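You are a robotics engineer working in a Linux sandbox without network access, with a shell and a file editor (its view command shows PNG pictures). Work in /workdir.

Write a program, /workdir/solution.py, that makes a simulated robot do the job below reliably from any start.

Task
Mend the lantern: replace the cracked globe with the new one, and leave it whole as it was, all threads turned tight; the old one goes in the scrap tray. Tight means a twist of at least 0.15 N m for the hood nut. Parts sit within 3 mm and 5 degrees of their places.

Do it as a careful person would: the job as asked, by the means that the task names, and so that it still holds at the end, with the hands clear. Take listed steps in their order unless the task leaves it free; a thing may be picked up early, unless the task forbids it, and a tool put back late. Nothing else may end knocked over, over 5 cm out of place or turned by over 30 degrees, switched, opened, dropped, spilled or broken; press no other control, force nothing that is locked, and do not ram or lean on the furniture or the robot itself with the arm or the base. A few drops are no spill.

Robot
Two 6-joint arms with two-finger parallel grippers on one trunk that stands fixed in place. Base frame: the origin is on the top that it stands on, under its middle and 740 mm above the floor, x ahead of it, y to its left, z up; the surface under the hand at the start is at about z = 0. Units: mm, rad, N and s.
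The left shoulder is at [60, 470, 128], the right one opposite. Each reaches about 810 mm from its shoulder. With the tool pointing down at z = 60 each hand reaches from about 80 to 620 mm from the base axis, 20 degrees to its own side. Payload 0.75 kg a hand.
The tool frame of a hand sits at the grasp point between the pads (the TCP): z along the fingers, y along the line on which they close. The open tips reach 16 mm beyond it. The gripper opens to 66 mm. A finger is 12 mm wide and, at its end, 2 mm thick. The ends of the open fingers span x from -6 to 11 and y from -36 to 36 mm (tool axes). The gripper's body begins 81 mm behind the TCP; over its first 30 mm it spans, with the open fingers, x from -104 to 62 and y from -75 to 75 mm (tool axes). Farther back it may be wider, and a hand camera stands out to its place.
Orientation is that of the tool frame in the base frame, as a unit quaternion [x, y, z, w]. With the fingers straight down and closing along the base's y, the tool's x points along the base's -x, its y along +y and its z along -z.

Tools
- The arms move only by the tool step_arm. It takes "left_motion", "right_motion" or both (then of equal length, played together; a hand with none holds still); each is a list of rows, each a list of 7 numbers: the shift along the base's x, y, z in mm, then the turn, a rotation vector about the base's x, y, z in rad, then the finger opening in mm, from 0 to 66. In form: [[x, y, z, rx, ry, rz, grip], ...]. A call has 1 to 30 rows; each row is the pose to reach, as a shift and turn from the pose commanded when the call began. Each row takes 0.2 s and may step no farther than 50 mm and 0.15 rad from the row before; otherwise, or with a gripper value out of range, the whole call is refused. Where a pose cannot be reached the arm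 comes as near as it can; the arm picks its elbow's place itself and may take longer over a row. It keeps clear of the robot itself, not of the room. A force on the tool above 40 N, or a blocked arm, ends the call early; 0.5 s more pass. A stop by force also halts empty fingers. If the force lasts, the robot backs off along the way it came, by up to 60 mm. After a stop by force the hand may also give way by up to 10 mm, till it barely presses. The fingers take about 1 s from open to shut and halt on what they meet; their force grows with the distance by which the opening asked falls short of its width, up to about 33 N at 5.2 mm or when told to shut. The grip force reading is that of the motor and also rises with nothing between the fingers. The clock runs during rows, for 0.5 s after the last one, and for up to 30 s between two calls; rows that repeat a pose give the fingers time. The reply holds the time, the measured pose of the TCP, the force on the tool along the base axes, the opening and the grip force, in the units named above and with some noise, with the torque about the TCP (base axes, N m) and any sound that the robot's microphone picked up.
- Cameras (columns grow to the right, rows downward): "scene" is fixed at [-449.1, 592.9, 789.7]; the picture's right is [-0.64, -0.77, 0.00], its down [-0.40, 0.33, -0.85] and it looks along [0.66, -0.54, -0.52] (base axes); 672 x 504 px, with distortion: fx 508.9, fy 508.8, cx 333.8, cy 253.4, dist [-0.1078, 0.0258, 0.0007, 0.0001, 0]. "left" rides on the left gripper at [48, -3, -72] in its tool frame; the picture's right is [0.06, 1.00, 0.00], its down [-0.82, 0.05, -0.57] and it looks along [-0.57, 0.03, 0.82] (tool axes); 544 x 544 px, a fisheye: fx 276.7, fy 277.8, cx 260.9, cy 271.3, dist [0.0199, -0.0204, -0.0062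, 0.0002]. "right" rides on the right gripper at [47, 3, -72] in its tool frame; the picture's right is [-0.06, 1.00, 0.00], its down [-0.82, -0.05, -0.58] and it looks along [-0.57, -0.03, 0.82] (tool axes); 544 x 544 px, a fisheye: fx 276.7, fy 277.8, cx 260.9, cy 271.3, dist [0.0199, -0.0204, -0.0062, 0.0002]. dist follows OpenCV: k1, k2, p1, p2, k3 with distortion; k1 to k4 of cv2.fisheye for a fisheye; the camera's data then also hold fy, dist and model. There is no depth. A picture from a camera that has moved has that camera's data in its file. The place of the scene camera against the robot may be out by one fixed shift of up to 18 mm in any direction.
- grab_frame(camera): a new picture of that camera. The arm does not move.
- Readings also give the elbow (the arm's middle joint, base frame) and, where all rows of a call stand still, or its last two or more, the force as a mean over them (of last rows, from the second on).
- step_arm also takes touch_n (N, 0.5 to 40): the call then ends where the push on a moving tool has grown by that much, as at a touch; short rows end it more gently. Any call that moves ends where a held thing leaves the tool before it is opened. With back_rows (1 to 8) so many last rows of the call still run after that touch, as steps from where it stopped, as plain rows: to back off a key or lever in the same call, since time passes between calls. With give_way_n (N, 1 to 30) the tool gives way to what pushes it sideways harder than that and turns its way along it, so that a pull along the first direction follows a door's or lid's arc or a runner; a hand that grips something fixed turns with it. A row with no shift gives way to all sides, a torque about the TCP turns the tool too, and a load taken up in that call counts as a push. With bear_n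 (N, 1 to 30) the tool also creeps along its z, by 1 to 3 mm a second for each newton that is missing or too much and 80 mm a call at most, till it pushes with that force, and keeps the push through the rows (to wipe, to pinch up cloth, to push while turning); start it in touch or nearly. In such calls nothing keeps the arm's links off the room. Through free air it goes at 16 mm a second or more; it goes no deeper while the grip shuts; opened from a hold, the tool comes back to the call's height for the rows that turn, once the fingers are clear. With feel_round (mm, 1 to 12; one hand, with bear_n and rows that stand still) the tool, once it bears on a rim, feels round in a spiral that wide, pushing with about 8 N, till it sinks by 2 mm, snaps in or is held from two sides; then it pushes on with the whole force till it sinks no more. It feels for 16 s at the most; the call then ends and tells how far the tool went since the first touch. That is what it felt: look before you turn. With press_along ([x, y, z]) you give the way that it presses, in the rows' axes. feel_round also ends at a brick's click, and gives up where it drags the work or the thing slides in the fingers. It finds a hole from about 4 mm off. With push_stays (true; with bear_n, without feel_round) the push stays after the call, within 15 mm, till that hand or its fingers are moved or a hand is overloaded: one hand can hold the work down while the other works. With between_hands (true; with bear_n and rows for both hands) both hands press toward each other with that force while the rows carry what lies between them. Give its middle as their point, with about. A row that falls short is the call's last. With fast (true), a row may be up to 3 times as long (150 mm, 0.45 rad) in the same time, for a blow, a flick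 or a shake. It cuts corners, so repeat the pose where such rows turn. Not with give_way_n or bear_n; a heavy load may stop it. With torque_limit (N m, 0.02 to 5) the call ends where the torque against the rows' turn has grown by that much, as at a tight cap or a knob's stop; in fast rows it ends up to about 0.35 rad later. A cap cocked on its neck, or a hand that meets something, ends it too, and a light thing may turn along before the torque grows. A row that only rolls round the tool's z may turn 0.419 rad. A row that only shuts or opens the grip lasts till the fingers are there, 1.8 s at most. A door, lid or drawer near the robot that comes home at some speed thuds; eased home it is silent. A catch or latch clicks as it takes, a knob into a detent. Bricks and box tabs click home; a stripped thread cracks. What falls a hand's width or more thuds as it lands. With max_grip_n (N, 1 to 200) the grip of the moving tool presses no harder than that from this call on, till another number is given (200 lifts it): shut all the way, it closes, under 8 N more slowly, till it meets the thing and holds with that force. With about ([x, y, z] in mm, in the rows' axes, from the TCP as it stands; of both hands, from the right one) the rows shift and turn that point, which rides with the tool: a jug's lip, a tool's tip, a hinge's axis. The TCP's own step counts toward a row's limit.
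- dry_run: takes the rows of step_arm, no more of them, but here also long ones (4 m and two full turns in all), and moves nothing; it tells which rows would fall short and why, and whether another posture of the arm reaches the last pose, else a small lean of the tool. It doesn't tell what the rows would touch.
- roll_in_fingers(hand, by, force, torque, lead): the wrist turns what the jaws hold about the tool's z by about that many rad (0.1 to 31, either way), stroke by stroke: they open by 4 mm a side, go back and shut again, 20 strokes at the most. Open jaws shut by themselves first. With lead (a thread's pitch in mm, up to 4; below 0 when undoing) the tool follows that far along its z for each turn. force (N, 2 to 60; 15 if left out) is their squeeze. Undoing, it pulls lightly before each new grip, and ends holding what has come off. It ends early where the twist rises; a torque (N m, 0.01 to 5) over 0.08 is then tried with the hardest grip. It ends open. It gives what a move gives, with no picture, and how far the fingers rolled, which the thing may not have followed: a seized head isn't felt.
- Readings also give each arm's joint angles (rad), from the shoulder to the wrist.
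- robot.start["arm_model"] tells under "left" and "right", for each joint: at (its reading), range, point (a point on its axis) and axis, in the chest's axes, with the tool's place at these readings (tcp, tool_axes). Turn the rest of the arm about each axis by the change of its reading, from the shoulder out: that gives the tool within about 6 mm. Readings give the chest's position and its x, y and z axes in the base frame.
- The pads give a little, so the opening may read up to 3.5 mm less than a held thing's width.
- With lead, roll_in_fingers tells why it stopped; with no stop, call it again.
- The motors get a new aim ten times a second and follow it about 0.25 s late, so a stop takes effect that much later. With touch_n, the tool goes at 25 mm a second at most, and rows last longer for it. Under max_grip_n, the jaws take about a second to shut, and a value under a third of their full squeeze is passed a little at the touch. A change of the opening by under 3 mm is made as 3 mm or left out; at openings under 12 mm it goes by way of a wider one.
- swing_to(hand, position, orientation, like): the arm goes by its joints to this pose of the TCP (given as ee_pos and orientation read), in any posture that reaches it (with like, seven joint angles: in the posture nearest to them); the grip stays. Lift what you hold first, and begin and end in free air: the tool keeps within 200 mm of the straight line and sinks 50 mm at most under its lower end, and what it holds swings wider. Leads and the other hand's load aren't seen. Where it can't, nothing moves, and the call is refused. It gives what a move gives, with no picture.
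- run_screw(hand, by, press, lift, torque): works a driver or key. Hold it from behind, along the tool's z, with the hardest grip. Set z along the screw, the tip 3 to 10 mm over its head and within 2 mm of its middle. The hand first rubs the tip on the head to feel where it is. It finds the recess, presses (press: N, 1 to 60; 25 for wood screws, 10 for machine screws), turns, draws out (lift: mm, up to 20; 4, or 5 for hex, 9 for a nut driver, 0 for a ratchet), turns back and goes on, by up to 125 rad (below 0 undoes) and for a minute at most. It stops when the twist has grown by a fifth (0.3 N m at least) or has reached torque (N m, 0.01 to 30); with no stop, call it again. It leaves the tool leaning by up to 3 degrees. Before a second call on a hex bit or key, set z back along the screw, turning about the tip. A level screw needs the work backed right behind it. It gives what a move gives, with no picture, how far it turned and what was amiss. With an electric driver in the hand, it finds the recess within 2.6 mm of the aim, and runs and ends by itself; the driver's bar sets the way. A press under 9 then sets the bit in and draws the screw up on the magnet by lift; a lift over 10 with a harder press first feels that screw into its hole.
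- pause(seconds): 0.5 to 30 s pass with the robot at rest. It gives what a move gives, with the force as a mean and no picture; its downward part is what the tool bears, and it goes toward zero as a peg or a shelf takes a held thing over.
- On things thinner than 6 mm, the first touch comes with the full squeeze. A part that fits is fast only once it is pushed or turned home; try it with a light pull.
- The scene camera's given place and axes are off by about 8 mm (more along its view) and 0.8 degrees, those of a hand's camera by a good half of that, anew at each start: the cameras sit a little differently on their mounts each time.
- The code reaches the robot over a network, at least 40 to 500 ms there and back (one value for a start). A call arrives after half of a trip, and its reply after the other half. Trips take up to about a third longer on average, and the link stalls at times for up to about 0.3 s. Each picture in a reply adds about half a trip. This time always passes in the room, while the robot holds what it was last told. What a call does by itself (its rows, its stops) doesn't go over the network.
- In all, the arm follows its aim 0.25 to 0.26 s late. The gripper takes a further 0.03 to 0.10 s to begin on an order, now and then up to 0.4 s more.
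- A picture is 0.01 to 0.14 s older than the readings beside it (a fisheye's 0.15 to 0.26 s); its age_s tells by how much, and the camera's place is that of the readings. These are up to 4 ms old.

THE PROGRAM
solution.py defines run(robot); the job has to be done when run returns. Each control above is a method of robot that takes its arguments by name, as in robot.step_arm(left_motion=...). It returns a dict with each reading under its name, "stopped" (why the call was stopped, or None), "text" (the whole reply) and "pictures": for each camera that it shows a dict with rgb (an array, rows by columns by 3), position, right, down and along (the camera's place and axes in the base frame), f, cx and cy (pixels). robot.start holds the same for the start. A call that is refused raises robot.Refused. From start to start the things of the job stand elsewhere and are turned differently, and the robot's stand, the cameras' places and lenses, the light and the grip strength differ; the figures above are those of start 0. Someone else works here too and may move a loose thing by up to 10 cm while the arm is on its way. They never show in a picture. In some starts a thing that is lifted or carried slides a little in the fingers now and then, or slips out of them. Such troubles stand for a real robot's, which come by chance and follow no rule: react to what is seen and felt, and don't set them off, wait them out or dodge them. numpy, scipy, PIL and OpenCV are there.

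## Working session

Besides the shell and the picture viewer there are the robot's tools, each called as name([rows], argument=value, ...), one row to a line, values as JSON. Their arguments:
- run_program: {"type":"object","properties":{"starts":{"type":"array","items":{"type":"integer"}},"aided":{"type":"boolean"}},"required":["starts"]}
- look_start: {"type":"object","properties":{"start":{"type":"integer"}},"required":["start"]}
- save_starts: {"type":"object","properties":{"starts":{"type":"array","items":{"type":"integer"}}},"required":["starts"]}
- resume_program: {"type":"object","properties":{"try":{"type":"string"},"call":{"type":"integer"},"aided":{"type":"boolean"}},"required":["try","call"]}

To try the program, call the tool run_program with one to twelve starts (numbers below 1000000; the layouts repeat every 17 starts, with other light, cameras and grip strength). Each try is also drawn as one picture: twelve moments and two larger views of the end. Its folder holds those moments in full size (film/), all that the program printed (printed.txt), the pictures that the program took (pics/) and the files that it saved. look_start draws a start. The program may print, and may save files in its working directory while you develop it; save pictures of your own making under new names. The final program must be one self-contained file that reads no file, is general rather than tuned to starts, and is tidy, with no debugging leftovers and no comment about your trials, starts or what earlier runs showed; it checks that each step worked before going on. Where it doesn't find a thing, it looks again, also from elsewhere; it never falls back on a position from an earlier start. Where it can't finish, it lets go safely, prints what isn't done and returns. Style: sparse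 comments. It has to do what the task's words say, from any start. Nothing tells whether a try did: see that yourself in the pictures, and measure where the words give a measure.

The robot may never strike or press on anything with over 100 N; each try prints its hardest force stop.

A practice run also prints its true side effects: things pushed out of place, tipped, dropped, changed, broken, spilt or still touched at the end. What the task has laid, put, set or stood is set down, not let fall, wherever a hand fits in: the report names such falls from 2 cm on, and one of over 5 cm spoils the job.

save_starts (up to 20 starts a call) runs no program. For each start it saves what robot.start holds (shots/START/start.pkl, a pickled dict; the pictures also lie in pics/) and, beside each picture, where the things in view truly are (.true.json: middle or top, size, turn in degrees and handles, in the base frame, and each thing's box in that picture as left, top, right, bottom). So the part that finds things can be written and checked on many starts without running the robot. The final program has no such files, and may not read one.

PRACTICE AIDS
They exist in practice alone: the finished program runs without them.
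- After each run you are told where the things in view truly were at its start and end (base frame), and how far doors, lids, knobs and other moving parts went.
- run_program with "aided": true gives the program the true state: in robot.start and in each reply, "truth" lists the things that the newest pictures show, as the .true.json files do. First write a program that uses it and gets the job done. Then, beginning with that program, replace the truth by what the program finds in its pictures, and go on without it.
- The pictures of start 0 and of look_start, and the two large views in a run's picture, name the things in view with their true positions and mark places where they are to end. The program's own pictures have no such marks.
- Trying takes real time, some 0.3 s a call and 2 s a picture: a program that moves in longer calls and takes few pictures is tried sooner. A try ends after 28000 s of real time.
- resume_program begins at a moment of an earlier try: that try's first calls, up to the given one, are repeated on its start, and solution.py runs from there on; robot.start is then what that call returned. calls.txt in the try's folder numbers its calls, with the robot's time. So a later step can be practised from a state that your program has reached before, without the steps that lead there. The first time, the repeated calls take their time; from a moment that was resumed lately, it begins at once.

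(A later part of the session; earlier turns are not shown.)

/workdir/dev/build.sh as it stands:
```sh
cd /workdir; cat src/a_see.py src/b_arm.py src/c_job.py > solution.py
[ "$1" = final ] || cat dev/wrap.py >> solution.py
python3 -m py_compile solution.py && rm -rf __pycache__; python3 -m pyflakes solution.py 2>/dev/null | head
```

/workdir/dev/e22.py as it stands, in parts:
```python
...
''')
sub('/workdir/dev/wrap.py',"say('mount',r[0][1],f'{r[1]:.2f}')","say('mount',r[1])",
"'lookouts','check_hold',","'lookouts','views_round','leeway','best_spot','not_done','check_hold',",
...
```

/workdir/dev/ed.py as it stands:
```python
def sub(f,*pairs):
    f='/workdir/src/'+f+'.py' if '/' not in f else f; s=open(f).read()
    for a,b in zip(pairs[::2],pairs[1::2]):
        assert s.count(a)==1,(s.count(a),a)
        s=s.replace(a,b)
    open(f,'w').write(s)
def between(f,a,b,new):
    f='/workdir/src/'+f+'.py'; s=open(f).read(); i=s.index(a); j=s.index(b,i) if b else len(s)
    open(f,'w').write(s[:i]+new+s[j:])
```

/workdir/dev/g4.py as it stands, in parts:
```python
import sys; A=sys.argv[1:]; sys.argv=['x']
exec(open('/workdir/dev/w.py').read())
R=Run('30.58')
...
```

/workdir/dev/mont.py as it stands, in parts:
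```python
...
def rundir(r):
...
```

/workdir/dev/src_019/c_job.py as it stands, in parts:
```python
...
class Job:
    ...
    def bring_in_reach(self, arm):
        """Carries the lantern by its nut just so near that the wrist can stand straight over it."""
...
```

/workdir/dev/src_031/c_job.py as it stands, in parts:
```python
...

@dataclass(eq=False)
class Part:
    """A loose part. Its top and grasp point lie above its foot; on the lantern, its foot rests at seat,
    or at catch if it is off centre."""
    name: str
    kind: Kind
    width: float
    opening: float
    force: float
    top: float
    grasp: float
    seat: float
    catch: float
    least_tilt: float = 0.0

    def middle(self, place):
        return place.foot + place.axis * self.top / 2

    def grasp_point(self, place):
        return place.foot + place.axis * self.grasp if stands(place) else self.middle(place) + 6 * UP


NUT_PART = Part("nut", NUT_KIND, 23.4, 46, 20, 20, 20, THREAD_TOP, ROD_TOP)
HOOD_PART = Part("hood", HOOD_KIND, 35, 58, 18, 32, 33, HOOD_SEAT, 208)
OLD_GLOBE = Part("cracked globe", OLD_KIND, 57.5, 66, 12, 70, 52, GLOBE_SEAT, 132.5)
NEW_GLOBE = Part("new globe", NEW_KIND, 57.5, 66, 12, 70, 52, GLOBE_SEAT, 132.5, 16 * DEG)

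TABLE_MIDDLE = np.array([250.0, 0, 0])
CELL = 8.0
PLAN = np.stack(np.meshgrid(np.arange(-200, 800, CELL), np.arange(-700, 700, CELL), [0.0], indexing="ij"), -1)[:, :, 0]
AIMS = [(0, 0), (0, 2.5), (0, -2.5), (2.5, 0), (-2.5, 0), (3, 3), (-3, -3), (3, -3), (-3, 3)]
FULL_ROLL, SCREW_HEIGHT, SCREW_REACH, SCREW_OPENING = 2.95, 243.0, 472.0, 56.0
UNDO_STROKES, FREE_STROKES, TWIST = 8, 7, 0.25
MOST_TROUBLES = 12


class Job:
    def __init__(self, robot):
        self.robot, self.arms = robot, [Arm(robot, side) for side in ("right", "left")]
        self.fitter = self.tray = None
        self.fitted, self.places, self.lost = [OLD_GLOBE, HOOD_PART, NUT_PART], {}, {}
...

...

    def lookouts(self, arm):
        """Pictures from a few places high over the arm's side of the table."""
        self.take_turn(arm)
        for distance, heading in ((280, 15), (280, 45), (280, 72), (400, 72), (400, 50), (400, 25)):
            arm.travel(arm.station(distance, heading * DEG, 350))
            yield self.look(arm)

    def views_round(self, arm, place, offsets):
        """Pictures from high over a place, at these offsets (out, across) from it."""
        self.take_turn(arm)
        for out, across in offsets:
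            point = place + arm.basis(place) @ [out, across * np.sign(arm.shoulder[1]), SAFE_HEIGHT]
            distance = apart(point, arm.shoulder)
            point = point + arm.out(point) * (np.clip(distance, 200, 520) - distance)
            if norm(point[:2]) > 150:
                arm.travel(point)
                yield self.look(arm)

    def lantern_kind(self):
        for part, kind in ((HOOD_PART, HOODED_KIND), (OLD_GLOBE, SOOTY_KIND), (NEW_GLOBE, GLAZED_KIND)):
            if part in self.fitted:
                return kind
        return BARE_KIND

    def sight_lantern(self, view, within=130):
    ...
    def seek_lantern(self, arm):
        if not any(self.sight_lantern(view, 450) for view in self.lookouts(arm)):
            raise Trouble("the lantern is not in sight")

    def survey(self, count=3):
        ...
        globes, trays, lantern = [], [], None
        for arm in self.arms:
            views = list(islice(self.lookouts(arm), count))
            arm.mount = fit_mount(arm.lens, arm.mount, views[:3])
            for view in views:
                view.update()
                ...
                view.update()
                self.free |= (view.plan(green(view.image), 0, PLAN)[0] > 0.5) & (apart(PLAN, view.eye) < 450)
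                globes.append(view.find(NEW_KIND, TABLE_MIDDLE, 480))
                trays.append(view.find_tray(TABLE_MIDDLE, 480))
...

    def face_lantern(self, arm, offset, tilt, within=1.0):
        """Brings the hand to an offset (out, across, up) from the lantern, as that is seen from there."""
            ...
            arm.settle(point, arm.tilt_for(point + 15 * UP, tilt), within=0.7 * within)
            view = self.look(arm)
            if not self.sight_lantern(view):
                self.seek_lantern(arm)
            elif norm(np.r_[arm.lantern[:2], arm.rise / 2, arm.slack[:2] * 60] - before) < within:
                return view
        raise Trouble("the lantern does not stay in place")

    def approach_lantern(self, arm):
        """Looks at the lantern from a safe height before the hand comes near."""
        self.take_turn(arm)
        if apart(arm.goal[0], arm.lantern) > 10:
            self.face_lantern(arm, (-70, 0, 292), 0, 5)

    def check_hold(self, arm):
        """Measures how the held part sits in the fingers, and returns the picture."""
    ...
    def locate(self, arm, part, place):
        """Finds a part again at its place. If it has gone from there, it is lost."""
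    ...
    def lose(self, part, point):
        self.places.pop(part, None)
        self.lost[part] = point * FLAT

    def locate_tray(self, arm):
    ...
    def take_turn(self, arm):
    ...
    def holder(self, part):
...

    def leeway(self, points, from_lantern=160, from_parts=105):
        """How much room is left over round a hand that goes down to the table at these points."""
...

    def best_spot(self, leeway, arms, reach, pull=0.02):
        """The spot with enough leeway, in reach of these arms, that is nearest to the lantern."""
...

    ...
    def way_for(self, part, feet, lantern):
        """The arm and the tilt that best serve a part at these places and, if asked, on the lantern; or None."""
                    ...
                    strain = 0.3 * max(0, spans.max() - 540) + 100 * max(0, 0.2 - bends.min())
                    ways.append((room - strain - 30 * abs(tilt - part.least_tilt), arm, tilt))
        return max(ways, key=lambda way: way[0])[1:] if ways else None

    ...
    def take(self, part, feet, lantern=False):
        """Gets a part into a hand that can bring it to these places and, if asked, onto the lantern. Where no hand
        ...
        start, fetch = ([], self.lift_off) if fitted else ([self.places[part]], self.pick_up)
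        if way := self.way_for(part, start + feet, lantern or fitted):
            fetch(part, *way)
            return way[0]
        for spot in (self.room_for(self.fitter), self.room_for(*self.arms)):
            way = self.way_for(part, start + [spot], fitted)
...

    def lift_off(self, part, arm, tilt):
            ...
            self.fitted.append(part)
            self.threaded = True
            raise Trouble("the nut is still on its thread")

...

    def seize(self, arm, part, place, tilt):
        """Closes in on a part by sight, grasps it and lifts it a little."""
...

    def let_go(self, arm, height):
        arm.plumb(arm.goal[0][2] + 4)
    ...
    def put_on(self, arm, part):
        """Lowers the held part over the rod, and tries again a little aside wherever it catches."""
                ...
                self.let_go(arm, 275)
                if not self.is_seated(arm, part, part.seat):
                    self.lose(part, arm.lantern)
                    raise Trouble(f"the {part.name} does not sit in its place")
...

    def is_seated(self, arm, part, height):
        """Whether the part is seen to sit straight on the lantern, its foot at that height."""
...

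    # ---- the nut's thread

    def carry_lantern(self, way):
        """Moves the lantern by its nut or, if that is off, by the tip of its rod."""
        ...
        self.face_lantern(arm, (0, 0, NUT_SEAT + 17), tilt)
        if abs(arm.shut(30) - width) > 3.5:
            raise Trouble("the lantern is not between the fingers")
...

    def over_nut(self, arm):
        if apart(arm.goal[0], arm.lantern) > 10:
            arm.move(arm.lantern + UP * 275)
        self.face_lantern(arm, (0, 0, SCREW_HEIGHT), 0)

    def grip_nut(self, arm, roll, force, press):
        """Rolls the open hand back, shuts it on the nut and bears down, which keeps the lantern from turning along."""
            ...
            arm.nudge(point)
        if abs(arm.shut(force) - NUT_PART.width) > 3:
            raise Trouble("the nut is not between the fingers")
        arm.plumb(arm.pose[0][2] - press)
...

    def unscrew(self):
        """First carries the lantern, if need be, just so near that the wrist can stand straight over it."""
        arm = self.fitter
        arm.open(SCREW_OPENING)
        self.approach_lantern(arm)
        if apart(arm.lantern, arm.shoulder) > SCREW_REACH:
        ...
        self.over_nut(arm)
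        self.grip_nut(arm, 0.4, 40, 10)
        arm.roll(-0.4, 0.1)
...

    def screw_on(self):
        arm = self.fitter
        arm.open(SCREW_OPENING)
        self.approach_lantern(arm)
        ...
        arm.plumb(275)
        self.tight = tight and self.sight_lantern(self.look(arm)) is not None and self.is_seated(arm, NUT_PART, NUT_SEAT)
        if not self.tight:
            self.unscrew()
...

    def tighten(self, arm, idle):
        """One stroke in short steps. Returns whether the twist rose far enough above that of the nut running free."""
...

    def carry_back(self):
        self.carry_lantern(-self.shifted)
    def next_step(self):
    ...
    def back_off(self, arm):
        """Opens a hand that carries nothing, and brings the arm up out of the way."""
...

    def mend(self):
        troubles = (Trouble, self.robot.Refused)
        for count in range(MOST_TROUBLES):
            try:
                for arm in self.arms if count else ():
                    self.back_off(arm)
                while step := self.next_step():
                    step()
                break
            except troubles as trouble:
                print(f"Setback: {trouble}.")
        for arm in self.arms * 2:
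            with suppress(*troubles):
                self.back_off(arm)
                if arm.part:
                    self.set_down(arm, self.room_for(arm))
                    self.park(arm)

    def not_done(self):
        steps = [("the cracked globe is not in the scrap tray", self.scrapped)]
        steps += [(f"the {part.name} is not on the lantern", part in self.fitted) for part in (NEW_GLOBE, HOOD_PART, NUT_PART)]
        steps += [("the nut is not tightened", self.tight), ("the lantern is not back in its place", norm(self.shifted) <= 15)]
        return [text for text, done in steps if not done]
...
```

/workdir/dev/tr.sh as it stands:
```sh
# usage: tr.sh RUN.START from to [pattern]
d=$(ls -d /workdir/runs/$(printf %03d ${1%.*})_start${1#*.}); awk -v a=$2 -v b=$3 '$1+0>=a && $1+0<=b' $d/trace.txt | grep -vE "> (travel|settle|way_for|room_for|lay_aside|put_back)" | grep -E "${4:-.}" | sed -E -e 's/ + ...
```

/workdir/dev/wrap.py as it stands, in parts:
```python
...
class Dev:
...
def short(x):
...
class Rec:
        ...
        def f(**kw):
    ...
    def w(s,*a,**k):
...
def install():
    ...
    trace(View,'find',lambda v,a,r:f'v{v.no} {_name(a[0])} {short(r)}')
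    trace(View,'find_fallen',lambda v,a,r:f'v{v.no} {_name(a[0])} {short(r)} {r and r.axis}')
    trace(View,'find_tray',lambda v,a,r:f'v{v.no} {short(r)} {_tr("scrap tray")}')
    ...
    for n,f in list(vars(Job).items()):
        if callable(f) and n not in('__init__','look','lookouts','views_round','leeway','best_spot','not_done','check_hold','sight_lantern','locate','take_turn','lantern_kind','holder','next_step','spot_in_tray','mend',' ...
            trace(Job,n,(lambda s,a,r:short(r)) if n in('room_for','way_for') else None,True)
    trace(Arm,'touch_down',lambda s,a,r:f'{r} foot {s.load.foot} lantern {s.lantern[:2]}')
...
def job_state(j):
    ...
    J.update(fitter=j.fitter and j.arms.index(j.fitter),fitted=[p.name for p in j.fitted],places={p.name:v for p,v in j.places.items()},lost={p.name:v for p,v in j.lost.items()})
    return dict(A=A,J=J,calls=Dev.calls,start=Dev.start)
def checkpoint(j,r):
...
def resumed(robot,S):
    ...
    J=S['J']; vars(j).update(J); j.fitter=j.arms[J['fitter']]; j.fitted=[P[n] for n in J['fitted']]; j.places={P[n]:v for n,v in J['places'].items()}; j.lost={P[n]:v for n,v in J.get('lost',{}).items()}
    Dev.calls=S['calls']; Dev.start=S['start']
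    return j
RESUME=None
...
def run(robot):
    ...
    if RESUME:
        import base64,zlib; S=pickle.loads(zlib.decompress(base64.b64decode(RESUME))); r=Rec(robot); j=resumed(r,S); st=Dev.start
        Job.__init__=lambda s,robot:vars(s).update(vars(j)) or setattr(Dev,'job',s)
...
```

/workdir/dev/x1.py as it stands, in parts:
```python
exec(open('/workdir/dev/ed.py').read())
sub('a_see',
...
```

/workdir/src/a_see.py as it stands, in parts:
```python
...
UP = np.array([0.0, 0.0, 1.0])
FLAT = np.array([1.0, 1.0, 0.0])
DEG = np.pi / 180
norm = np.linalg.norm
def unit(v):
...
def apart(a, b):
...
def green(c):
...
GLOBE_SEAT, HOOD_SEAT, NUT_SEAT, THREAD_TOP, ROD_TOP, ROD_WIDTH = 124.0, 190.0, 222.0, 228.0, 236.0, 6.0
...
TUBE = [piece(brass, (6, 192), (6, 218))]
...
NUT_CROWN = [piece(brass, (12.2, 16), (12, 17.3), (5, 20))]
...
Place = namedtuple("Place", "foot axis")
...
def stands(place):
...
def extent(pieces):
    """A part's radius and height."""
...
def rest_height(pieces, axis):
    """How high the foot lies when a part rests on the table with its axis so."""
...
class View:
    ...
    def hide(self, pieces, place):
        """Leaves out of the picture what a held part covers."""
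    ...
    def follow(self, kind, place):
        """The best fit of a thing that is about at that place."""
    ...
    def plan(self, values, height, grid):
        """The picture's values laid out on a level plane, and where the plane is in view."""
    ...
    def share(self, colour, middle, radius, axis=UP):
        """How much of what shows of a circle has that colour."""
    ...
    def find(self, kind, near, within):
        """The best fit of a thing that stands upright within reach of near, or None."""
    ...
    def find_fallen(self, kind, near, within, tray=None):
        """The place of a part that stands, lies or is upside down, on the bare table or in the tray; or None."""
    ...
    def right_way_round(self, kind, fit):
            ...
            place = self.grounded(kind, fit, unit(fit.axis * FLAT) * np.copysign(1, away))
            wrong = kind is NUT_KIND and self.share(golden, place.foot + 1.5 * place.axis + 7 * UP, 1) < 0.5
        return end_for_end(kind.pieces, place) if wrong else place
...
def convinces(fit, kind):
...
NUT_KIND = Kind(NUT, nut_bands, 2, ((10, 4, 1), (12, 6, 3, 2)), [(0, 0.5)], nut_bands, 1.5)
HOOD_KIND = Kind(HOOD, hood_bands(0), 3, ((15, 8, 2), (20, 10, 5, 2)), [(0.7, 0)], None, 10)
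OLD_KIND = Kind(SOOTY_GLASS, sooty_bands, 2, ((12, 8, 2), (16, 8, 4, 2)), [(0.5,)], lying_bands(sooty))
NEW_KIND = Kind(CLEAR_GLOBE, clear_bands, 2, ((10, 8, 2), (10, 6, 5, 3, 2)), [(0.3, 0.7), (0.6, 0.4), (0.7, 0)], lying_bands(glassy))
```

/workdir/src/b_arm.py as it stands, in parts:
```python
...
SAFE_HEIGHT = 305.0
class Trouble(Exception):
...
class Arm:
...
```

```bash
cd /workdir && cat > dev/x2.py <<'E'
exec(open('/workdir/dev/ed.py').read())
sub('a_see','self.share(golden, place.foot + 1.5 * place.axis + 7 * UP, 1) < 0.5','self.share(golden, place.foot + 2 * place.axis, 6, place.axis) < 0.33')
between('c_job','@dataclass(eq=False)','class Job:','''@dataclass(eq=False)
class Part:
    """A loose part. Its top and grasp point lie above its foot; on the lantern, its foot rests at seat,
    or at catch if it is off centre. The hand may be tilted by most_tilt when it lays the part on the table."""
    name: str
    kind: Kind
    width: float
    opening: float
    force: float
    top: float
    grasp: float
    seat: float
    catch: float
    most_tilt: float = 62 * DEG
    best_tilt: float = 0.0

    def middle(self, place):
        return place.foot + place.axis * self.top / 2

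    def grasp_point(self, place):
        return place.foot + place.axis * self.grasp if stands(place) else self.middle(place) + 6 * UP


NUT_PART = Part("nut", NUT_KIND, 23.4, 46, 20, 20, 20, THREAD_TOP, ROD_TOP, 55 * DEG)
HOOD_PART = Part("hood", HOOD_KIND, 35, 58, 18, 32, 33, HOOD_SEAT, 208)
OLD_GLOBE = Part("cracked globe", OLD_KIND, 57.5, 66, 12, 70, 52, GLOBE_SEAT, 132.5)
NEW_GLOBE = Part("new globe", NEW_KIND, 57.5, 66, 12, 70, 52, GLOBE_SEAT, 132.5, best_tilt=16 * DEG)

TABLE_MIDDLE = np.array([250.0, 0, 0])
CELL = 8.0
PLAN = np.stack(np.meshgrid(np.arange(-320, 800, CELL), np.arange(-840, 840, CELL), [0.0], indexing="ij"), -1)[:, :, 0]
HAND = np.array([*product(np.linspace(-104, 62, 7), np.linspace(-75, 75, 7), (-81, -130, -180)),
                 *product((-10, 10), (-45, -30, 30, 45), (0, -40))])
LOOKOUTS = [(280, 15), (280, 45), (280, 72), (400, 72), (400, 50), (400, 25), (280, 105), (280, 145), (280, -25)]
AIMS = [(0, 0), (0, 2.5), (0, -2.5), (2.5, 0), (-2.5, 0), (3, 3), (-3, -3), (3, -3), (-3, 3)]
FULL_ROLL, SCREW_HEIGHT, SCREW_REACH, SCREW_OPENING = 2.95, 243.0, 472.0, 56.0
UNDO_STROKES, FREE_STROKES, TWIST = 8, 7, 0.25
MOST_STEPS, MOST_REPEATS = 60, 4


def value_at(plan, points):
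    return ndimage.map_coordinates(plan, np.moveaxis((points - PLAN[0, 0])[..., :2], -1, 0) / CELL, order=1)


''')
between('c_job','    def lookouts(self','    def lantern_kind','''    def lookouts(self, arm):
        """Pictures from a few places high over the arm's side of the table."""
        for distance, heading in LOOKOUTS:
            self.take_turn(arm)
            arm.travel(arm.station(distance, heading * DEG, 350))
            yield self.look(arm)

    def views_round(self, arm, place, offsets=((-20, 0), (-90, 110), (-90, -110), (70, 110), (70, -110))):
        """Pictures from high over a place, at these offsets (out, across) from it."""
        for out, across in offsets:
            point = place + arm.basis(place) @ [out, across * np.sign(arm.shoulder[1]), SAFE_HEIGHT]
            distance = apart(point, arm.shoulder)
            point = point + arm.out(point) * (np.clip(distance, 200, 520) - distance)
            if norm(point[:2]) > 150:
                self.take_turn(arm)
                arm.travel(point)
                yield self.look(arm)

    def note_free(self, view):
        self.free |= (view.plan(green(view.image), 0, PLAN)[0] > 0.5) & (apart(PLAN, view.eye) < 450)

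''')
sub('c_job',
'''        if not any(self.sight_lantern(view, 450) for view in self.lookouts(arm)):
''','''        views = chain(self.views_round(arm, arm.lantern, ((-120, 100), (-120, -100))), self.lookouts(arm))
        if not any(self.sight_lantern(view, 450) for view in views):
''',
'''                self.free |= (view.plan(green(view.image), 0, PLAN)[0] > 0.5) & (apart(PLAN, view.eye) < 450)
                globes''','''                self.note_free(view)
                globes''',
'''        self.places.pop(part, None)
        self.lost[part] = point * FLAT
''','''        self.fitted = [other for other in self.fitted if other is not part]
        self.places.pop(part, None)
        self.lost[part] = point * FLAT
''',
'abs(tilt - part.least_tilt)','abs(tilt - part.best_tilt)',
'''        if way := self.way_for(part, start + feet, lantern or fitted):
''','''        if way := self.way_for(part, start + feet, lantern or fitted):
            if lantern and way[0] is not self.fitter:
                self.approach_lantern(way[0])
''')
between('c_job','    def leeway(self','    def best_spot','''    def open_table(self):
        """The cells that were seen to be free, or hold only things that are known."""
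        known = [(self.tray, 105), (self.fitter.lantern, 100)] + [(place, 55) for place in self.places.values()]
        return ndimage.binary_closing(np.any([self.free] + [apart(PLAN, place) < size for place, size in known], 0), iterations=2)

    def skyline(self):
        """How high things reach over each cell. Whatever unknown thing stands ahead of the robot counts as tall."""
        unknown = ~self.open_table() & (PLAN[..., 0] > 100)
        for place, size in [(arm.shoulder, 210) for arm in self.arms] + [(place, 60) for place in self.lost.values()]:
            unknown &= apart(PLAN, place) > size
        things = [(self.fitter.lantern, 62, 90), (self.fitter.lantern, 48, ROD_TOP), (0 * UP, 60, SAFE_HEIGHT)]
        things += [(place, extent(part.kind.pieces)[0] + 6, part.top) for part, place in self.places.items()]
        return np.max([unknown * SAFE_HEIGHT] + [(apart(PLAN, place) < size) * height for place, size, height in things], 0)

    def leeway(self, points, from_lantern=160, from_parts=105):
        """How much room is left over round a hand that goes down to the table at these points."""
        gaps = [(self.tray, 145), (self.fitter.lantern, from_lantern), (0 * UP, 160)]
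        gaps += [(place, from_parts) for place in self.places.values()]
        room = value_at(CELL * ndimage.distance_transform_edt(self.open_table()), points) - 120
        return np.min([room, points[..., 0]] + [apart(points, place) - gap for place, gap in gaps], 0)

''')
between('c_job','    def seize(self','    def let_go','''    def seize(self, arm, part, place, tilt, roll=0.0):
        """Closes in on a part by sight, grasps it and lifts it a little."""
        sideways = arm.tool_frame(place.foot, tilt, roll)[:, 0]
        shift = -10 * max(0, sideways[2]) * unit(sideways * FLAT)
        for _ in range(5):
            point = part.grasp_point(place)
            above = point + shift + UP * (part.top - part.grasp + 24 + 10 * (not stands(place)))
            arm.move(above + 15 * UP, tilt, roll)
            arm.settle(above, arm.goal[1], roll)
            place = self.locate(arm, part, place)
            if norm((part.grasp_point(place) - point) * [1, 1, 0.4]) < 1.5:
                arm.sink_to(part.grasp_point(place)[2])
                arm.grasp(part, place)
                self.places.pop(part, None)
                arm.plumb(arm.goal[0][2] + 40)
                self.check_hold(arm)
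                return
        raise Trouble(f"the {part.name} cannot be picked up")

    def set_down(self, arm, foot):
        """Stands the held part at foot, by touch."""
        part, start = arm.part, arm.goal[0]
        straight_off = apart(start, arm.lantern) < 30 and apart(start, foot) < 230
        arm.travel(*arm.carrying(foot + 40 * UP), over=start[2] if straight_off else SAFE_HEIGHT)
        self.check_hold(arm)
        arm.settle(*arm.carrying(foot + 16 * UP), within=1.5)
        if not arm.touch_down(foot[2]):
            raise Trouble(f"the {part.name} does not come to rest")
        self.places[part] = arm.load.foot * FLAT
        self.let_go(arm, foot[2] + part.top + 60)

''')
sub('c_job','''                if not self.is_seated(arm, part, part.seat):
''','''                if part is not NUT_PART and not self.is_seated(arm, part):
''')
between('c_job','    def is_seated(self',"    # ---- the nut's thread",'''    def is_seated(self, arm, part):
        fit = self.look(arm).fit(part.kind.pieces, Place(arm.lantern + UP * part.seat, UP), (3, 3, 3), (10, 6, 4, 2))
        return fit.shares.max() > 0.35 and fit.foot[2] < (part.seat + part.catch) / 2 and fit.axis[2] > 0.995

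    # ---- parts that have fallen or were moved

    def retrieve(self, part):
        near = self.lost[part]
        if arm := self.holder(part):
            return self.lay_down(arm)
        if apart(near, self.fitter.lantern) < 80 and (self.feel_nut() if part is NUT_PART else self.take_perched(part)):
            del self.lost[part]
            return
        arms = sorted(self.arms, key=lambda arm: apart(arm.shoulder, near))
        for view in chain(self.views_round(arms[0], near), *map(self.lookouts, arms)):
            if (place := self.sight_fallen(view, part, view.eye, 400)) and self.inspect(part, part.middle(place) * FLAT, view):
                return
        raise Trouble(f"the {part.name} is not in sight")

    def feel_nut(self):
        """Whether the nut has fallen back onto the rod."""
        arm = self.over_nut()
        if there := abs(arm.shut(10) - NUT_PART.width) < 5:
            self.fitted.append(NUT_PART)
        arm.open(SCREW_OPENING)
        arm.plumb(275)
        return there

    def take_perched(self, part):
        """Takes hold of a part that has fallen onto the lantern, if it has."""
        arm, tilt = self.way_for(part, [], True) or (self.fitter, 0)
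        arm.open(part.opening)
        view = next(self.views_round(arm, arm.lantern, [(-30, 0)]))
        fits = [view.follow(part.kind, Place(arm.lantern + UP * z, UP)) for z in (part.seat, part.catch, ROD_TOP)]
        fit = max(fits, key=lambda fit: fit.count)
        if not (convinces(fit, part.kind) and stands(fit) and fit.foot[2] > part.seat - 10):
            return False
        self.seize(arm, part, fit, tilt)
        arm.draw(arm.carrying(arm.lantern + UP * (ROD_TOP + 16))[0][2])
        return True

    def sight_fallen(self, view, part, near, within):
        self.note_free(view)
        view.hide(self.lantern_kind().pieces + TUBE, Place(view.arm.lantern, UP))
        return view.find_fallen(part.kind, near, within, None if part is NEW_GLOBE else self.tray)

    def inspect(self, part, spot, view):
        """Looks closely for a lost part at a spot, and picks it up unless it stands well. Returns whether it was there."""
        place = Place(spot, UP)
        for _ in range(3):
            crowding, arm, tilt, roll = self.grip_for(part, place, view)
            if crowding > 2 and apart(spot, self.fitter.lantern) < 170:
                leeway = np.minimum(self.leeway(PLAN, -99, 165), apart(PLAN, spot) - 180)
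                self.carry_lantern(self.best_spot(leeway, [self.fitter], SCREW_REACH, 0.2) - self.fitter.lantern)
                crowding, arm, tilt, roll = self.grip_for(part, place, view)
            if crowding > 10:
                return False
            self.take_turn(arm)
            arm.open(part.opening)
            arm.travel(spot + UP * (part.top + 65), tilt, roll)
            view = self.look(arm)
            if not (place := self.sight_fallen(view, part, spot, 45)):
                return False
            self.lost[part] = spot = part.middle(place) * FLAT
            self.scrapped |= part is OLD_GLOBE and stands(place) and apart(spot, self.tray) < 40
            if stands(place) and (self.is_handy(part, spot) or part is OLD_GLOBE and self.scrapped):
                self.places[part] = self.lost.pop(part)
                return True
        self.seize(arm, part, place, tilt, roll)
        return True

    def is_handy(self, part, spot):
        """Whether a part that stands at this spot can be picked up in the usual way."""
        way = self.way_for(part, [spot], True) or self.way_for(part, [spot], False)
        return way and apart(spot, self.tray) > 110 and not crowding_of(self.skyline(), spot + UP * part.grasp, *way, 0)

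    def grip_for(self, part, place, view):
        """The crowding, arm, tilt and roll with which a fallen part is best taken, so as to be stood up."""
        point, skyline, ways = part.grasp_point(place), self.skyline(), [(np.inf, np.inf, None, 0, 0)]
        bare = cv2.blur(green(view.image), (5, 5))
        for arm, tilt in product(self.arms, np.arange(-30, 31, 5) * DEG):
            if not all(arm.reaches(point + up * UP, tilt) and arm.clearance(point + up * UP, tilt) > 42 for up in (0, 70)):
                continue
            for roll in np.linspace(-FULL_ROLL, FULL_ROLL, 49):
                tool = arm.tool_frame(point, tilt, roll)
                askew, lean = abs(place.axis @ tool[:, 1]), upright_tilt(place.axis @ tool)
                if askew < 0.08 and abs(tool[2, 1]) < 0.12:
                    crowding = crowding_of(skyline, point, arm, tilt, roll)
                    tips = point * FLAT + np.outer(np.array([-1, -0.8, 0.8, 1]) * (part.opening / 2 + 4), tool[:, 1])
                    cost = 10 * crowding - 30 * view.plan(bare, 0, tips[None])[0].mean() + 50 * askew \\
                        + 15 * abs(tilt) + 2 * abs(roll) + 0.03 * apart(point, arm.shoulder) \\
                        + max(0, lean - part.most_tilt, -3 * (lean + 30 * DEG)) / DEG
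                    ways.append((cost, crowding, arm, tilt, roll))
        return min(ways, key=lambda way: way[0])[1:]

    def lay_down(self, arm):
        """Puts the held part down in the clear, as nearly upright as the wrist allows, and lets it tip onto its foot."""
        part, lean = arm.part, upright_tilt(arm.hold.axis)
        tilt, roll = max(lean, -30 * DEG), 0.0
        if lean > 5 * DEG:
            tilt, roll = -min(lean, part.most_tilt), np.copysign(FULL_ROLL, arm.goal[2])
        wrists = PLAN + 150 * unit((PLAN - arm.shoulder) * FLAT) * np.sin(-tilt)
        spot = self.best_spot(np.minimum(self.leeway(PLAN), self.leeway(wrists)), [arm], 470 + 150 * tilt)
        arm.travel(spot + UP * (part.top + 50), tilt, roll)
        foot, axis = arm.load
        height = rest_height(part.kind.pieces, axis)
        arm.settle(arm.goal[0] + UP * (height + 18 - foot[2]), tilt, roll, within=2)
        if not arm.touch_down(height):
            raise Trouble(f"the {part.name} does not come to rest")
        self.let_go(arm, 130)
        self.lose(part, spot)

''')
sub('c_job','''class Job:
''','''def crowding_of(skyline, point, arm, tilt, roll):
    """How many points of the hand would run into something at that pose."""
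    points = point + HAND @ arm.tool_frame(point, tilt, roll).T
    return (value_at(skyline, points) > points[:, 2]).sum()


class Job:
''',
"        if abs(arm.shut(30) - width) > 3.5:","        if abs(arm.shut(30) - width) > 5:",
'''    def over_nut(self, arm):
        if apart''','''    def bring_in_reach(self, margin=0):
        """Carries the lantern, if need be, just so near that the wrist can stand straight over it."""
        arm = self.fitter
        if apart(arm.lantern, arm.shoulder) > SCREW_REACH + margin:
            self.carry_lantern(arm.out(arm.lantern) * (SCREW_REACH - 15 - apart(arm.lantern, arm.shoulder)))

    def over_nut(self):
        arm = self.fitter
        arm.open(SCREW_OPENING)
        self.approach_lantern(arm)
        if apart''',
'''        self.face_lantern(arm, (0, 0, SCREW_HEIGHT), 0)
''','''        self.face_lantern(arm, (0, 0, SCREW_HEIGHT), 0)
        return arm
''',
'''        if abs(arm.shut(force) - NUT_PART.width) > 3:
''','''        if abs(arm.shut(force) - NUT_PART.width) > 5:
            self.lose(NUT_PART, arm.lantern)
''')
between('c_job','    def unscrew(self','        self.grip_nut(arm, 0.4, 40','''    def unscrew(self):
        self.approach_lantern(self.fitter)
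        self.bring_in_reach()
        arm = self.over_nut()
''')
between('c_job','    def screw_on(self','        self.threaded = True\n        while','''    def screw_on(self):
        arm = self.over_nut()
''')
sub('c_job','''        self.tight = tight and self.sight_lantern(self.look(arm)) is not None and self.is_seated(arm, NUT_PART, NUT_SEAT)
''','''        self.tight = tight and not self.nut_stands_proud(self.look(arm))
''','''    def tighten(self''','''    def nut_stands_proud(self, view):
        if not (lantern := self.sight_lantern(view)):
            raise Trouble("the lantern is not in sight")
        limit = Place(lantern.foot + lantern.axis * (NUT_SEAT + THREAD_TOP) / 2, lantern.axis)
        fit = view.fit(NUT_CROWN, limit, (1, 6, 0.5), (10, 6, 4, 2))
        return fit.shares[0] > 0.25 and fit.foot[2] > limit.foot[2]

    def tighten(self''')
between('c_job','''        view = self.look(arm)
        there = view.share''','    def carry_back','''        view = self.look(arm)
        self.scrapped = view.share(sooty, spot + 66 * UP, 26) > 0.35 or view.find(OLD_KIND, spot, 30) is not None
        if not self.scrapped:
            self.lose(OLD_GLOBE, spot)
            raise Trouble("the cracked globe is not seen in the tray")

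    def fit(self, part):
        if part is NUT_PART and not self.holder(part):
            self.bring_in_reach(25)
        if arm := self.take(part, [], True):
            self.put_on(arm, part)

''')
sub('c_job','''        for arm in self.arms:
            if arm.part and arm.hold.axis[2] > -0.35:
                return partial(self.stand_up, arm)
''','')
between('c_job','    def mend(self','    def not_done','''    def mend(self):
        troubles, setbacks = (Trouble, self.robot.Refused), []
        for _ in range(MOST_STEPS):
            if not (step := self.next_step()):
                break
            try:
                step()
            except troubles as trouble:
                print(f"Setback: {trouble}.")
                setbacks.append(str(trouble))
                for arm in self.arms:
                    with suppress(*troubles):
                        self.back_off(arm)
                if setbacks.count(setbacks[-1]) == MOST_REPEATS:
                    break
        for arm in self.arms * 2:
            with suppress(*troubles):
                if arm.part:
                    self.lay_down(arm)
                self.back_off(arm)

''')
sub('dev/wrap.py'.replace('dev/','/workdir/dev/'),"{short(r)} {r and r.axis}')","{r and r.foot} {r and r.axis.round(2).tolist()}')",
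"'spot_in_tray','mend'","'spot_in_tray','mend','note_free','open_table','skyline','sight_fallen'",
"if n in('room_for','way_for')","if n in('room_for','way_for','grip_for','is_handy','is_seated','nut_stands_proud','feel_nut')",
"    Dev.calls=S['calls']; Dev.start","    if j.free.shape!=PLAN.shape[:2]:\n        f=np.zeros(PLAN.shape[:2],bool); f[15:15+j.free.shape[0],17:17+j.free.shape[1]]=j.free; j.free=f\n    Dev.calls=S['calls']; Dev.start")
E
python3 dev/x2.py && bash dev/build.sh && for r in 029_start5[12378] 029_start6[02] 031_start68 026_start43; do echo $r $(grep -E "CK .* retrieve|dropped at|TROUBLE" runs/$r/trace.txt 2>/dev/null| head -3 | cut -c1-80); done; for r in runs/029_* runs/031_* runs/026_start43; do echo $r $(grep -E "CK .* retrieve" $r/trace.txt | head -1 | awk '{print $4}'); done | tr '\n' ';'
```

```text
029_start5[12378] runs/029_start51/trace.txt: 214.5 !! dropped at [102.1, -166.0, 276.9] runs/029_start51/trace.txt: 214.5 !! TROUBLE the nut slipped out of the right runs/029_start52/trace.txt: 267.1 !! dropped at [169.4, -203.0, 150.4]
029_start6[02] runs/029_start60/trace.txt: 231.1 !! dropped at [196.1, -265.9, 184.9] runs/029_start60/trace.txt: 231.1 !! TROUBLE the nut slipped out of the right runs/029_start62/trace.txt: 210.3 !! dropped at [57.9, -176.1, 150.0]
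031_start68 239.9 !! TROUBLE the nut slipped out of the right hand
026_start43 250.3 !! TROUBLE the nut slipped out of the right hand 258.1 next_step CK 145 retrieve (nut) 412.1 !! TROUBLE the nut is not in sight
runs/029_start51;runs/029_start52;runs/029_start53;runs/029_start54;runs/029_start56;runs/029_start57;runs/029_start58;runs/029_start60;runs/029_start61;runs/029_start62;runs/029_start65;runs/029_start66;runs/031_start68;runs/031_start69;runs/031_start70;runs/031_start71;runs/031_start73;runs/031_start74;runs/031_start75;runs/031_start76;runs/031_start78;runs/031_start79;runs/031_start81;runs/031_start83;runs/026_start43 145;
```

```bash
cd /workdir && for r in runs/029_* runs/031_*; do echo $r $(ls $r | grep ck_ | sed 's/ck_//;s/.pkl//' | sort -n | tail -2) $(grep -E "CK " $r/trace.txt | tail -1 | awk '{print $5,$6,$7}') $(ls $r | grep -c calls); done; cat runs/029_start58/calls.txt | tail -3 | cut -c1-150
```

```text
runs/029_start51 125 143 _r (nut) 1
runs/029_start52 121 144 _r (nut) 1
runs/029_start53 123 145 _r (nut) 1
runs/029_start54 134 154 _r (nut) 1
runs/029_start56 124 139 _r (nut) 1
runs/029_start57 120 141 _r (nut) 1
runs/029_start58 123 141 _r (nut) 1
runs/029_start60 122 139 _r (nut) 1
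runs/029_start61 123 144 _r (nut) 1
runs/029_start62 120 137 _r (nut) 1
runs/029_start65 142 159 _r (nut) 1
runs/029_start66 124 141 _r (nut) 1
runs/031_start68 120 137 _r (nut) 1
runs/031_start69 185 214 _r (cracked globe) 1
runs/031_start70 126 151 _r (nut) 1
runs/031_start71 242 266 _r (new globe) 1
runs/031_start73 154 176 _r (hood) 1
runs/031_start74 184 228 _r (cracked globe) 1
runs/031_start75 151 176 _r (hood) 1
runs/031_start76 146 164 _r (hood) 1
runs/031_start78 226 245 _r (new globe) 1
runs/031_start79 182 230 _r (cracked globe) 1
runs/031_start81 156 178 _r (hood) 1
runs/031_start83 144 164 _r (hood) 1
170 285.3 s grab_frame
171 288.9 s step_arm
172 289.0 s grab_frame
```

```bash
cd /workdir && cat > dev/resume.sh <<'E'
# usage: resume.sh probe|- RUN.START:CALLS ...
cd /workdir; bash dev/build.sh
[ "$1" != - ] && cat dev/$1.py >> solution.py; shift
python3 - "$@" >> solution.py <<'P'
import base64,zlib,sys
out=[]
for a in sys.argv[1:]:
    r,c=a.split(':'); n,s=r.split('.'); out.append(base64.b64encode(zlib.compress(open(f'runs/{int(n):03d}_start{s}/ck_{c}.pkl','rb').read())))
print('RESUME=',repr(out))
P
E
python3 - <<'E'
exec(open('/workdir/dev/ed.py').read())
sub('/workdir/dev/wrap.py',"S=pickle.loads(zlib.decompress(base64.b64decode(RESUME)));","S=min((pickle.loads(zlib.decompress(base64.b64decode(x))) for x in RESUME),key=lambda S:sum(norm(a['reading'][0]-robot.start[a['side']+'_ee_pos']) for a in S['A'])+abs(S.get('time',robot.start['time'])-robot.start['time']));",
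"calls=Dev.calls,start=Dev.start)","calls=Dev.calls,start=Dev.start,time=Dev.now)")
E
cat > dev/p40.py <<'E'
_ns=Job.next_step
Job.next_step=lambda s:_ns(s) if s.lost else None
MOST_REPEATS=2; MOST_STEPS=12
E
python3 - <<'E'
import pickle,numpy as np,glob,sys
sys.argv=['x']; exec(open('/workdir/dev/w.py').read())
for a in '29.52:144 29.58:141 29.57:141 29.60:139 29.62:137 29.53:145 29.51:143'.split():
    r,c=a.split(':'); S=pickle.load(open(rundir(r)+f'/ck_{c}.pkl','rb')); print(a,[x['reading'][0] for x in S['A']])
E
bash dev/resume.sh p40 29.58:141
```

```text
29.52:144 [array([ 305.3, -434.8,  371. ]), array([307.2, 434.8, 368.9])]
29.58:141 [array([ 303. , -435.5,  371.3]), array([307.9, 436. , 368.5])]
29.57:141 [array([ 306.8, -437.3,  370.4]), array([307.5, 435.2, 369.7])]
29.60:139 [array([ 307.7, -438.1,  367.7]), array([308. , 434.6, 371.3])]
29.62:137 [array([ 307.9, -434.2,  369.6]), array([308.4, 434. , 367.8])]
29.53:145 [array([ 306.2, -434.8,  377.6]), array([308.3, 434.7, 368.3])]
29.51:143 [array([ 304. , -437.2,  372.8]), array([307.8, 435. , 370.4])]
```

resume_program(try="029_start58", call=141)

```text
start 58: the program ran to its end; ended at 346 s after 48 calls; force stops 0; side effects: none; picture: runs/032_start58/film.png
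truly, at the start (base frame, mm): canister lantern middle [163.0, -158.0, 118.0], turned -119.0 degrees; new globe middle [203.0, -362.0, 35.0], turned 167.0 degrees; lantern hood middle [151.0, -151.0, 206.0], turned -119.0 degrees; hood nut middle [151.0, -151.0, 232.0], turned -119.0 degrees; cracked globe middle [151.0, -151.0, 159.0], turned -119.0 degrees; scrap tray top [167.0, 92.0, 4.0], turned -56.0 degrees; leaflet middle [419.0, -326.0, 133.0], turned -81.0 degrees
truly, at the end (base frame, mm): canister lantern middle [165.0, -156.0, 118.0], turned -118.0 degrees; new globe middle [203.0, -362.0, 35.0], turned 167.0 degrees; lantern hood middle [152.0, -150.0, 206.0], turned -118.0 degrees; hood nut middle [15.0, -269.0, 10.0], turned 67.0 degrees; cracked globe middle [152.0, -151.0, 159.0], turned -118.0 degrees; scrap tray top [167.0, 92.0, 4.0], turned -56.0 degrees; leaflet middle [419.0, -326.0, 133.0], turned -81.0 degrees
Not done: the cracked globe is not in the scrap tray; the new globe is not on the lantern; the nut is not on the lantern; the nut is not tightened.
sim 346 real 99 calls 189 views 8
```

```bash
cd /workdir && W=190 bash dev/tr.sh 32.58 0 999 | grep -v "take_bearing" | head -70
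```

```text
 239.0 next_step CK 141 retrieve (nut)
 239.0 > retrieve nut 
 244.2 r [29.6 -240.3 305.] t0 off [-1.6 -1.7 7.8] rot [0.4 -1.3 -0.1] trim [-2.6 -2.6 -2.9] gap 46.4 Tz 0.11
 244.2 find_fallen v0 NUT_KIND [-30.7 -319.2 12.4] [-0.37, 0.93, -0.0]
 244.2 > inspect nut [-34.4 -309.9 0.] v0 
 244.2 > grip_for nut ([-34.4 -309.9 0.],[0. 0. 1.]) v0 
 244.2 grip_for (0,R,0.00,0.00)
 244.2 open r [29.6 -240.3 305.] t0 off [-1.6 -1.7 7.8] rot [0.4 -1.3 -0.1] trim [-2.6 -2.6 -2.9] gap 46.4 Tz 0.11
 249.0 r [-34.4 -309.9 85.] t0 off [-1.7 -0.7 -0.9] rot [0.1 -1.9 -0.5] trim [-2.6 -2.6 -2.9] gap 46.4 Tz 0.07
 249.0 find_fallen v1 NUT_KIND [-29.4 -296.8 12.4] [-0.55, -0.84, -0.0]
 249.0 > grip_for nut ([-29.4 -296.8 12.4],[-0.5 -0.8 -0.]) v1 
 249.0 grip_for (0,R,0.09,-2.09)
 249.0 open r [-34.4 -309.9 85.] t0 off [-1.7 -0.7 -0.9] rot [0.1 -1.9 -0.5] trim [-2.6 -2.6 -2.9] gap 46.4 Tz 0.07
 261.6 r [-34.9 -305.2 85.] t5 r-2.09 off [-2.5 -2.7 -2.4] rot [0.5 -0.8 -0.5] trim [-2.6 -2.6 -2.9] gap 46.4 Tz 0.02
 261.6 find_fallen v2 NUT_KIND [-31.1 -295.8 12.4] [-0.5, -0.86, -0.0]
 261.6 > grip_for nut ([-31.1 -295.8 12.4],[-0.5 -0.9 -0.]) v2 
 261.6 grip_for (0,R,0.09,-2.09)
 261.6 open r [-34.9 -305.2 85.] t5 r-2.09 off [-2.5 -2.7 -2.4] rot [0.5 -0.8 -0.5] trim [-2.6 -2.6 -2.9] gap 46.4 Tz 0.02
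 264.8 r [-36.2 -304.4 85.] t5 r-2.09 off [-3.8 -2.3 -3.2] rot [0.6 -0.8 -0.3] trim [-2.6 -2.6 -2.9] gap 46.4 Tz 0.05
 264.8 find_fallen v3 NUT_KIND [-30.1 -296.9 12.4] [-0.59, -0.81, 0.0]
 264.8 > seize R nut ([-30.1 -296.9 12.4],[-0.6 -0.8 0.]) 0.09 -2.09 
 268.6 r [-36.2 -305.3 67.4] t5 r-2.09 off [-2.4 -0.9 -2.6] rot [1. -0.6 -0.4] trim [-2.6 -2.6 -2.9] gap 46.4 Tz -0.03
 270.6 r [-36.2 -305.3 52.4] t5 r-2.09 off [-2.8 -0.1 -2.7] rot [0.7 -0.6 0.2] trim [-2.6 -2.6 -2.9] gap 46.4 Tz 0.02
 272.7 r [-36.2 -305.3 52.4] t5 r-2.09 off [0.2 0.9 0.] rot [0.2 -0. -0.1] trim [-0.1 -2.5 -1.1] gap 46.4 Tz -0.04
 274.7 r [-36.2 -305.3 52.4] t5 r-2.09 off [-0.2 -0.8 0.1] rot [-0. 0.1 0.] trim [-0.3 -3.3 -1.1] gap 46.4 Tz -0.01
 276.8 r [-36.2 -305.3 52.4] t5 r-2.09 off [1.4 0.7 -2.1] rot [0.2 -0.4 0.1] trim [-0.2 -2.6 -1.1] gap 46.4 Tz -0.02
 279.4 r [-36.2 -305.3 22.2] t5 r-2.09 off [-1.4 -1. -0.1] rot [-0.2 0.1 0.] trim [-1.4 -3.2 0.3] gap 46.4 Tz -0.06
 280.4 r [-36.2 -305.3 19.2] t5 r-2.09 off [-1.6 -1. 2.7] rot [-0. 0.1 -0.] trim [-1.4 -3.2 0.3] gap 46.4 Tz -0.1
 282.1 shut r [-36.2 -305.3 19.2] t5 r-2.09 off [-1.8 -0.9 1.3] rot [-0.2 0.3 0.1] trim [-1.4 -3.2 0.3] gap 24.0 Tz 0.0
 284.7 r [-36.2 -305.3 59.2] t5 r-2.09 off [-8. -2.2 -3.7] rot [0. 1.3 -0.3] trim [-1.4 -3.2 0.3] gap 24.0 Tz 0.03
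 284.7 check_hold v5 Fit([-25.3 -301.9 46.8] tilt[-29.6 -49.] [1. 0.93] n35) hold [10.2 0.1 9.1] [-57.2 -1. -3.8]
 284.7 next_step CK 161 retrieve (nut)
 284.7 > retrieve nut 
 284.7 > lay_down R 
 292.6 r [16. -264. 70.] t-55 r-2.95 off [-2.1 -2.1 12.1] rot [-1.6 0.6 0.4] trim [-1.4 -3.2 0.3] gap 24.0 Tz -0.01
 294.6 r [16. -264. 23.2] t-55 r-2.95 off [-0.5 -0.8 12.8] rot [-1.5 0.3 0.8] trim [-1.4 -3.2 0.3] gap 24.0 Tz 0.03
 296.7 r [16. -264. 23.2] t-55 r-2.95 off [-0.5 -0.6 3.6] rot [-0.1 -0.1 -0.4] trim [-1. -2.5 -8.6] gap 24.0 Tz -0.03
 298.1 r [16. -264. 19.2] t-55 r-2.95 off [-0.3 -0.3 3.1] rot [-0.1 -0. -0.6] trim [-1. -2.5 -8.6] gap 24.0 Tz 0.01
 299.4 r [16. -264. 16.2] t-55 r-2.95 off [-0.3 -0.1 2.8] rot [-0. -0.1 -0.5] trim [-1. -2.5 -8.6] gap 24.0 Tz -0.01
 300.6 r [16. -264. 13.2] t-55 r-2.95 off [-0.9 -0.3 3.8] rot [-0. 0. -0.6] trim [-1. -2.5 -8.6] gap 24.0 Tz -0.02
 301.9 r [16. -264. 10.2] t-55 r-2.95 off [-1. -0.3 3.1] rot [-0. -0.1 -0.6] trim [-1. -2.5 -8.6] gap 24.0 Tz -0.01
 303.1 r [16. -264. 7.2] t-55 r-2.95 off [-1.2 -0.3 5.9] rot [-0. 0. -0.6] trim [-1. -2.5 -8.6] gap 24.0 Tz -0.08
 304.4 r [16. -264. 4.2] t-55 r-2.95 off [-1.2 -0.3 8.8] rot [0. -0.1 -0.6] trim [-1. -2.5 -8.6] gap 24.0 Tz -0.14
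 304.4 touch_down True foot [18.8 -266.3 -0.4] lantern [153.8 -146.8]
 304.4 > let_go R 130 
 305.4 r [16. -264. 8.2] t-55 r-2.95 off [-1.2 -0.3 4.8] rot [0.1 0.1 -0.6] trim [-1. -2.5 -8.6] gap 24.0 Tz -0.04
 306.7 open r [16. -264. 8.2] t-55 r-2.95 off [-2. -9.7 6.8] rot [-0.9 0.6 -0.5] trim [-1. -2.5 -8.6] gap 44.8 Tz -0.08
 306.7 > draw 130 
 308.5 r [16. -264. 18.2] t-55 r-2.95 off [-3.8 -1.6 -0.5] rot [-0.1 1.4 -0.8] trim [1. -2.5 -8.6] gap 46.1 Tz 0.04
 310.4 r [16. -264. 38.2] t-55 r-2.95 off [-1.2 -1.4 -2.5] rot [0. 1.8 -0.8] trim [4.1 -2.5 -8.6] gap 46.1 Tz 0.01
 312.2 r [16. -264. 70.2] t-55 r-2.95 off [-0.8 -1.3 -2.9] rot [0. 1.5 -0.7] trim [5. -2.5 -8.6] gap 46.1 Tz 0.05
 314.1 r [16. -264. 102.2] t-55 r-2.95 off [0.1 -1.5 -1.6] rot [0.1 1.5 -0.6] trim [5.7 -2.5 -8.6] gap 46.1 Tz -0.01
 315.8 r [16. -264. 130.] t-55 r-2.95 off [2. -1. -2.2] rot [0.2 1.6 -0.5] trim [5.6 -2.5 -8.6] gap 46.1 Tz 0.03
 315.8 > lose nut [16. -264. 0.] 
 315.8 next_step CK 178 retrieve (nut)
 315.8 > retrieve nut 
 327.3 r [18.2 -274.3 305.] t0 off [-0.7 -1.8 5.6] rot [0.6 -0.9 -0.2] trim [-1. -2.5 -8.6] gap 46.1 Tz 0.09
 327.3 find_fallen v6 NUT_KIND [28. -269. 12.4] [-0.92, 0.4, -0.0]
 327.3 > inspect nut [18.9 -265. 0.] v6 
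 327.3 > grip_for nut ([18.9 -265. 0.],[0. 0. 1.]) v6 
 327.3 grip_for (0,R,0.00,0.00)
 327.3 open r [18.2 -274.3 305.] t0 off [-0.7 -1.8 5.6] rot [0.6 -0.9 -0.2] trim [-1. -2.5 -8.6] gap 46.1 Tz 0.09
 331.2 r [18.9 -265. 85.] t0 off [-0.8 -0.9 -2.] rot [0.6 -1.4 -0.4] trim [-1. -2.5 -8.6] gap 46.1 Tz 0.03
 331.2 find_fallen v7 NUT_KIND [16.6 -263.2 0.] [0.0, 0.0, 1.0]
 331.2 > is_handy nut [16.6 -263.2 0.] 
 331.2 way_for (R,0.00)
 331.2 is_handy True
 331.2 next_step CK 183 None 
 331.2 > back_off R 
 334.5 open r [18.9 -265. 85.] t0 off [-1.8 -0.7 -2.8] rot [0.8 -1.1 -0.3] trim [-1. -2.5 -8.6] gap 65.9 Tz -0.07
```

View /workdir/runs/032_start58/film.png

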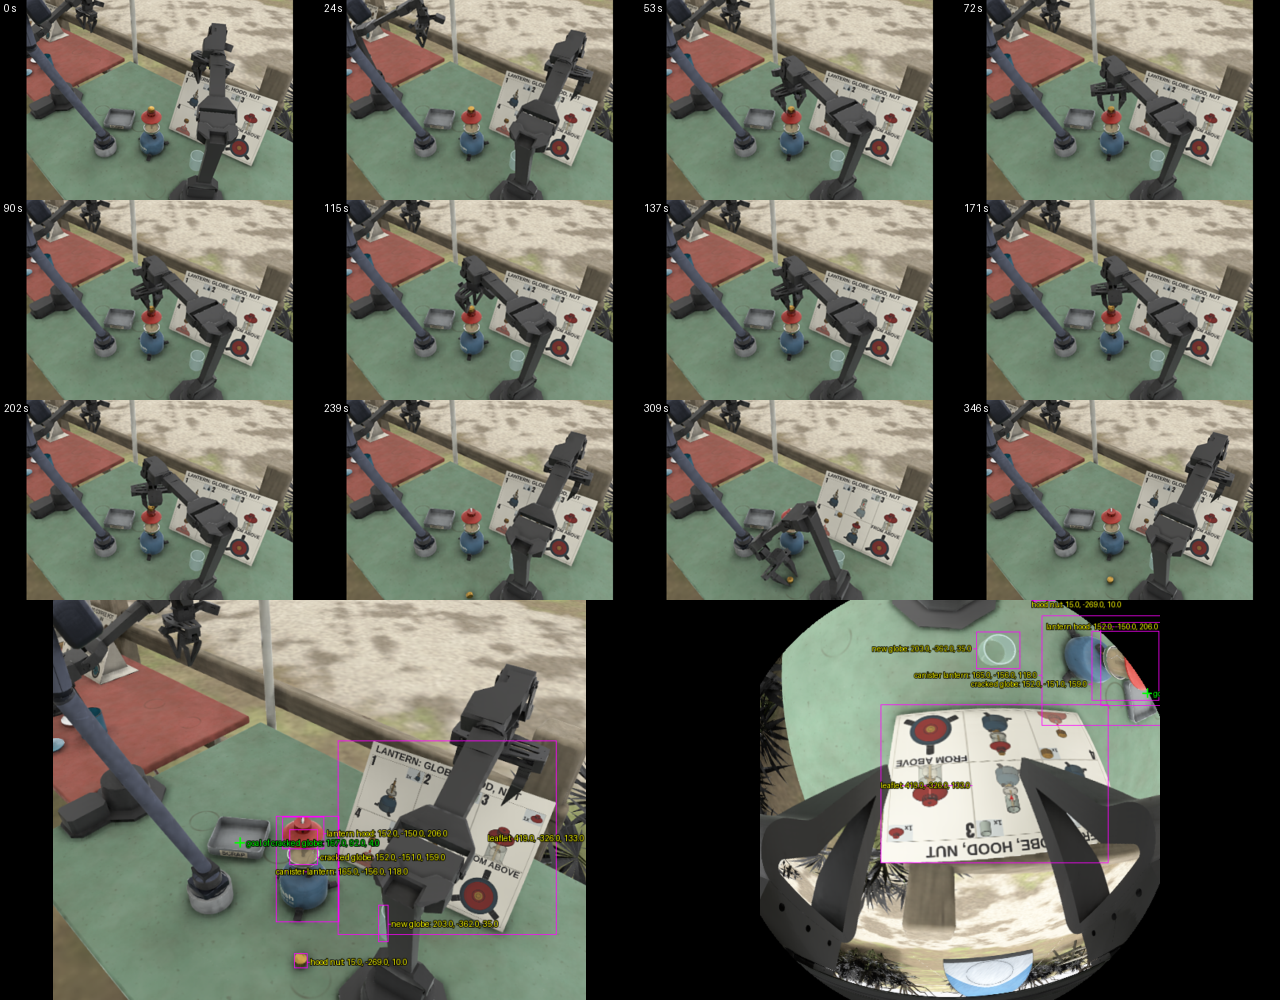

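```bash
cd /workdir && bash dev/resume.sh p40 29.52:144 29.57:141 29.60:139 29.62:137 29.51:143 31.68:137 31.69:214 31.71:266 31.76:164 31.83:164 31.74:228; ls -la solution.py
```

```text
-rw-r--r-- 1 agent agent 160814 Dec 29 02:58 solution.py
```

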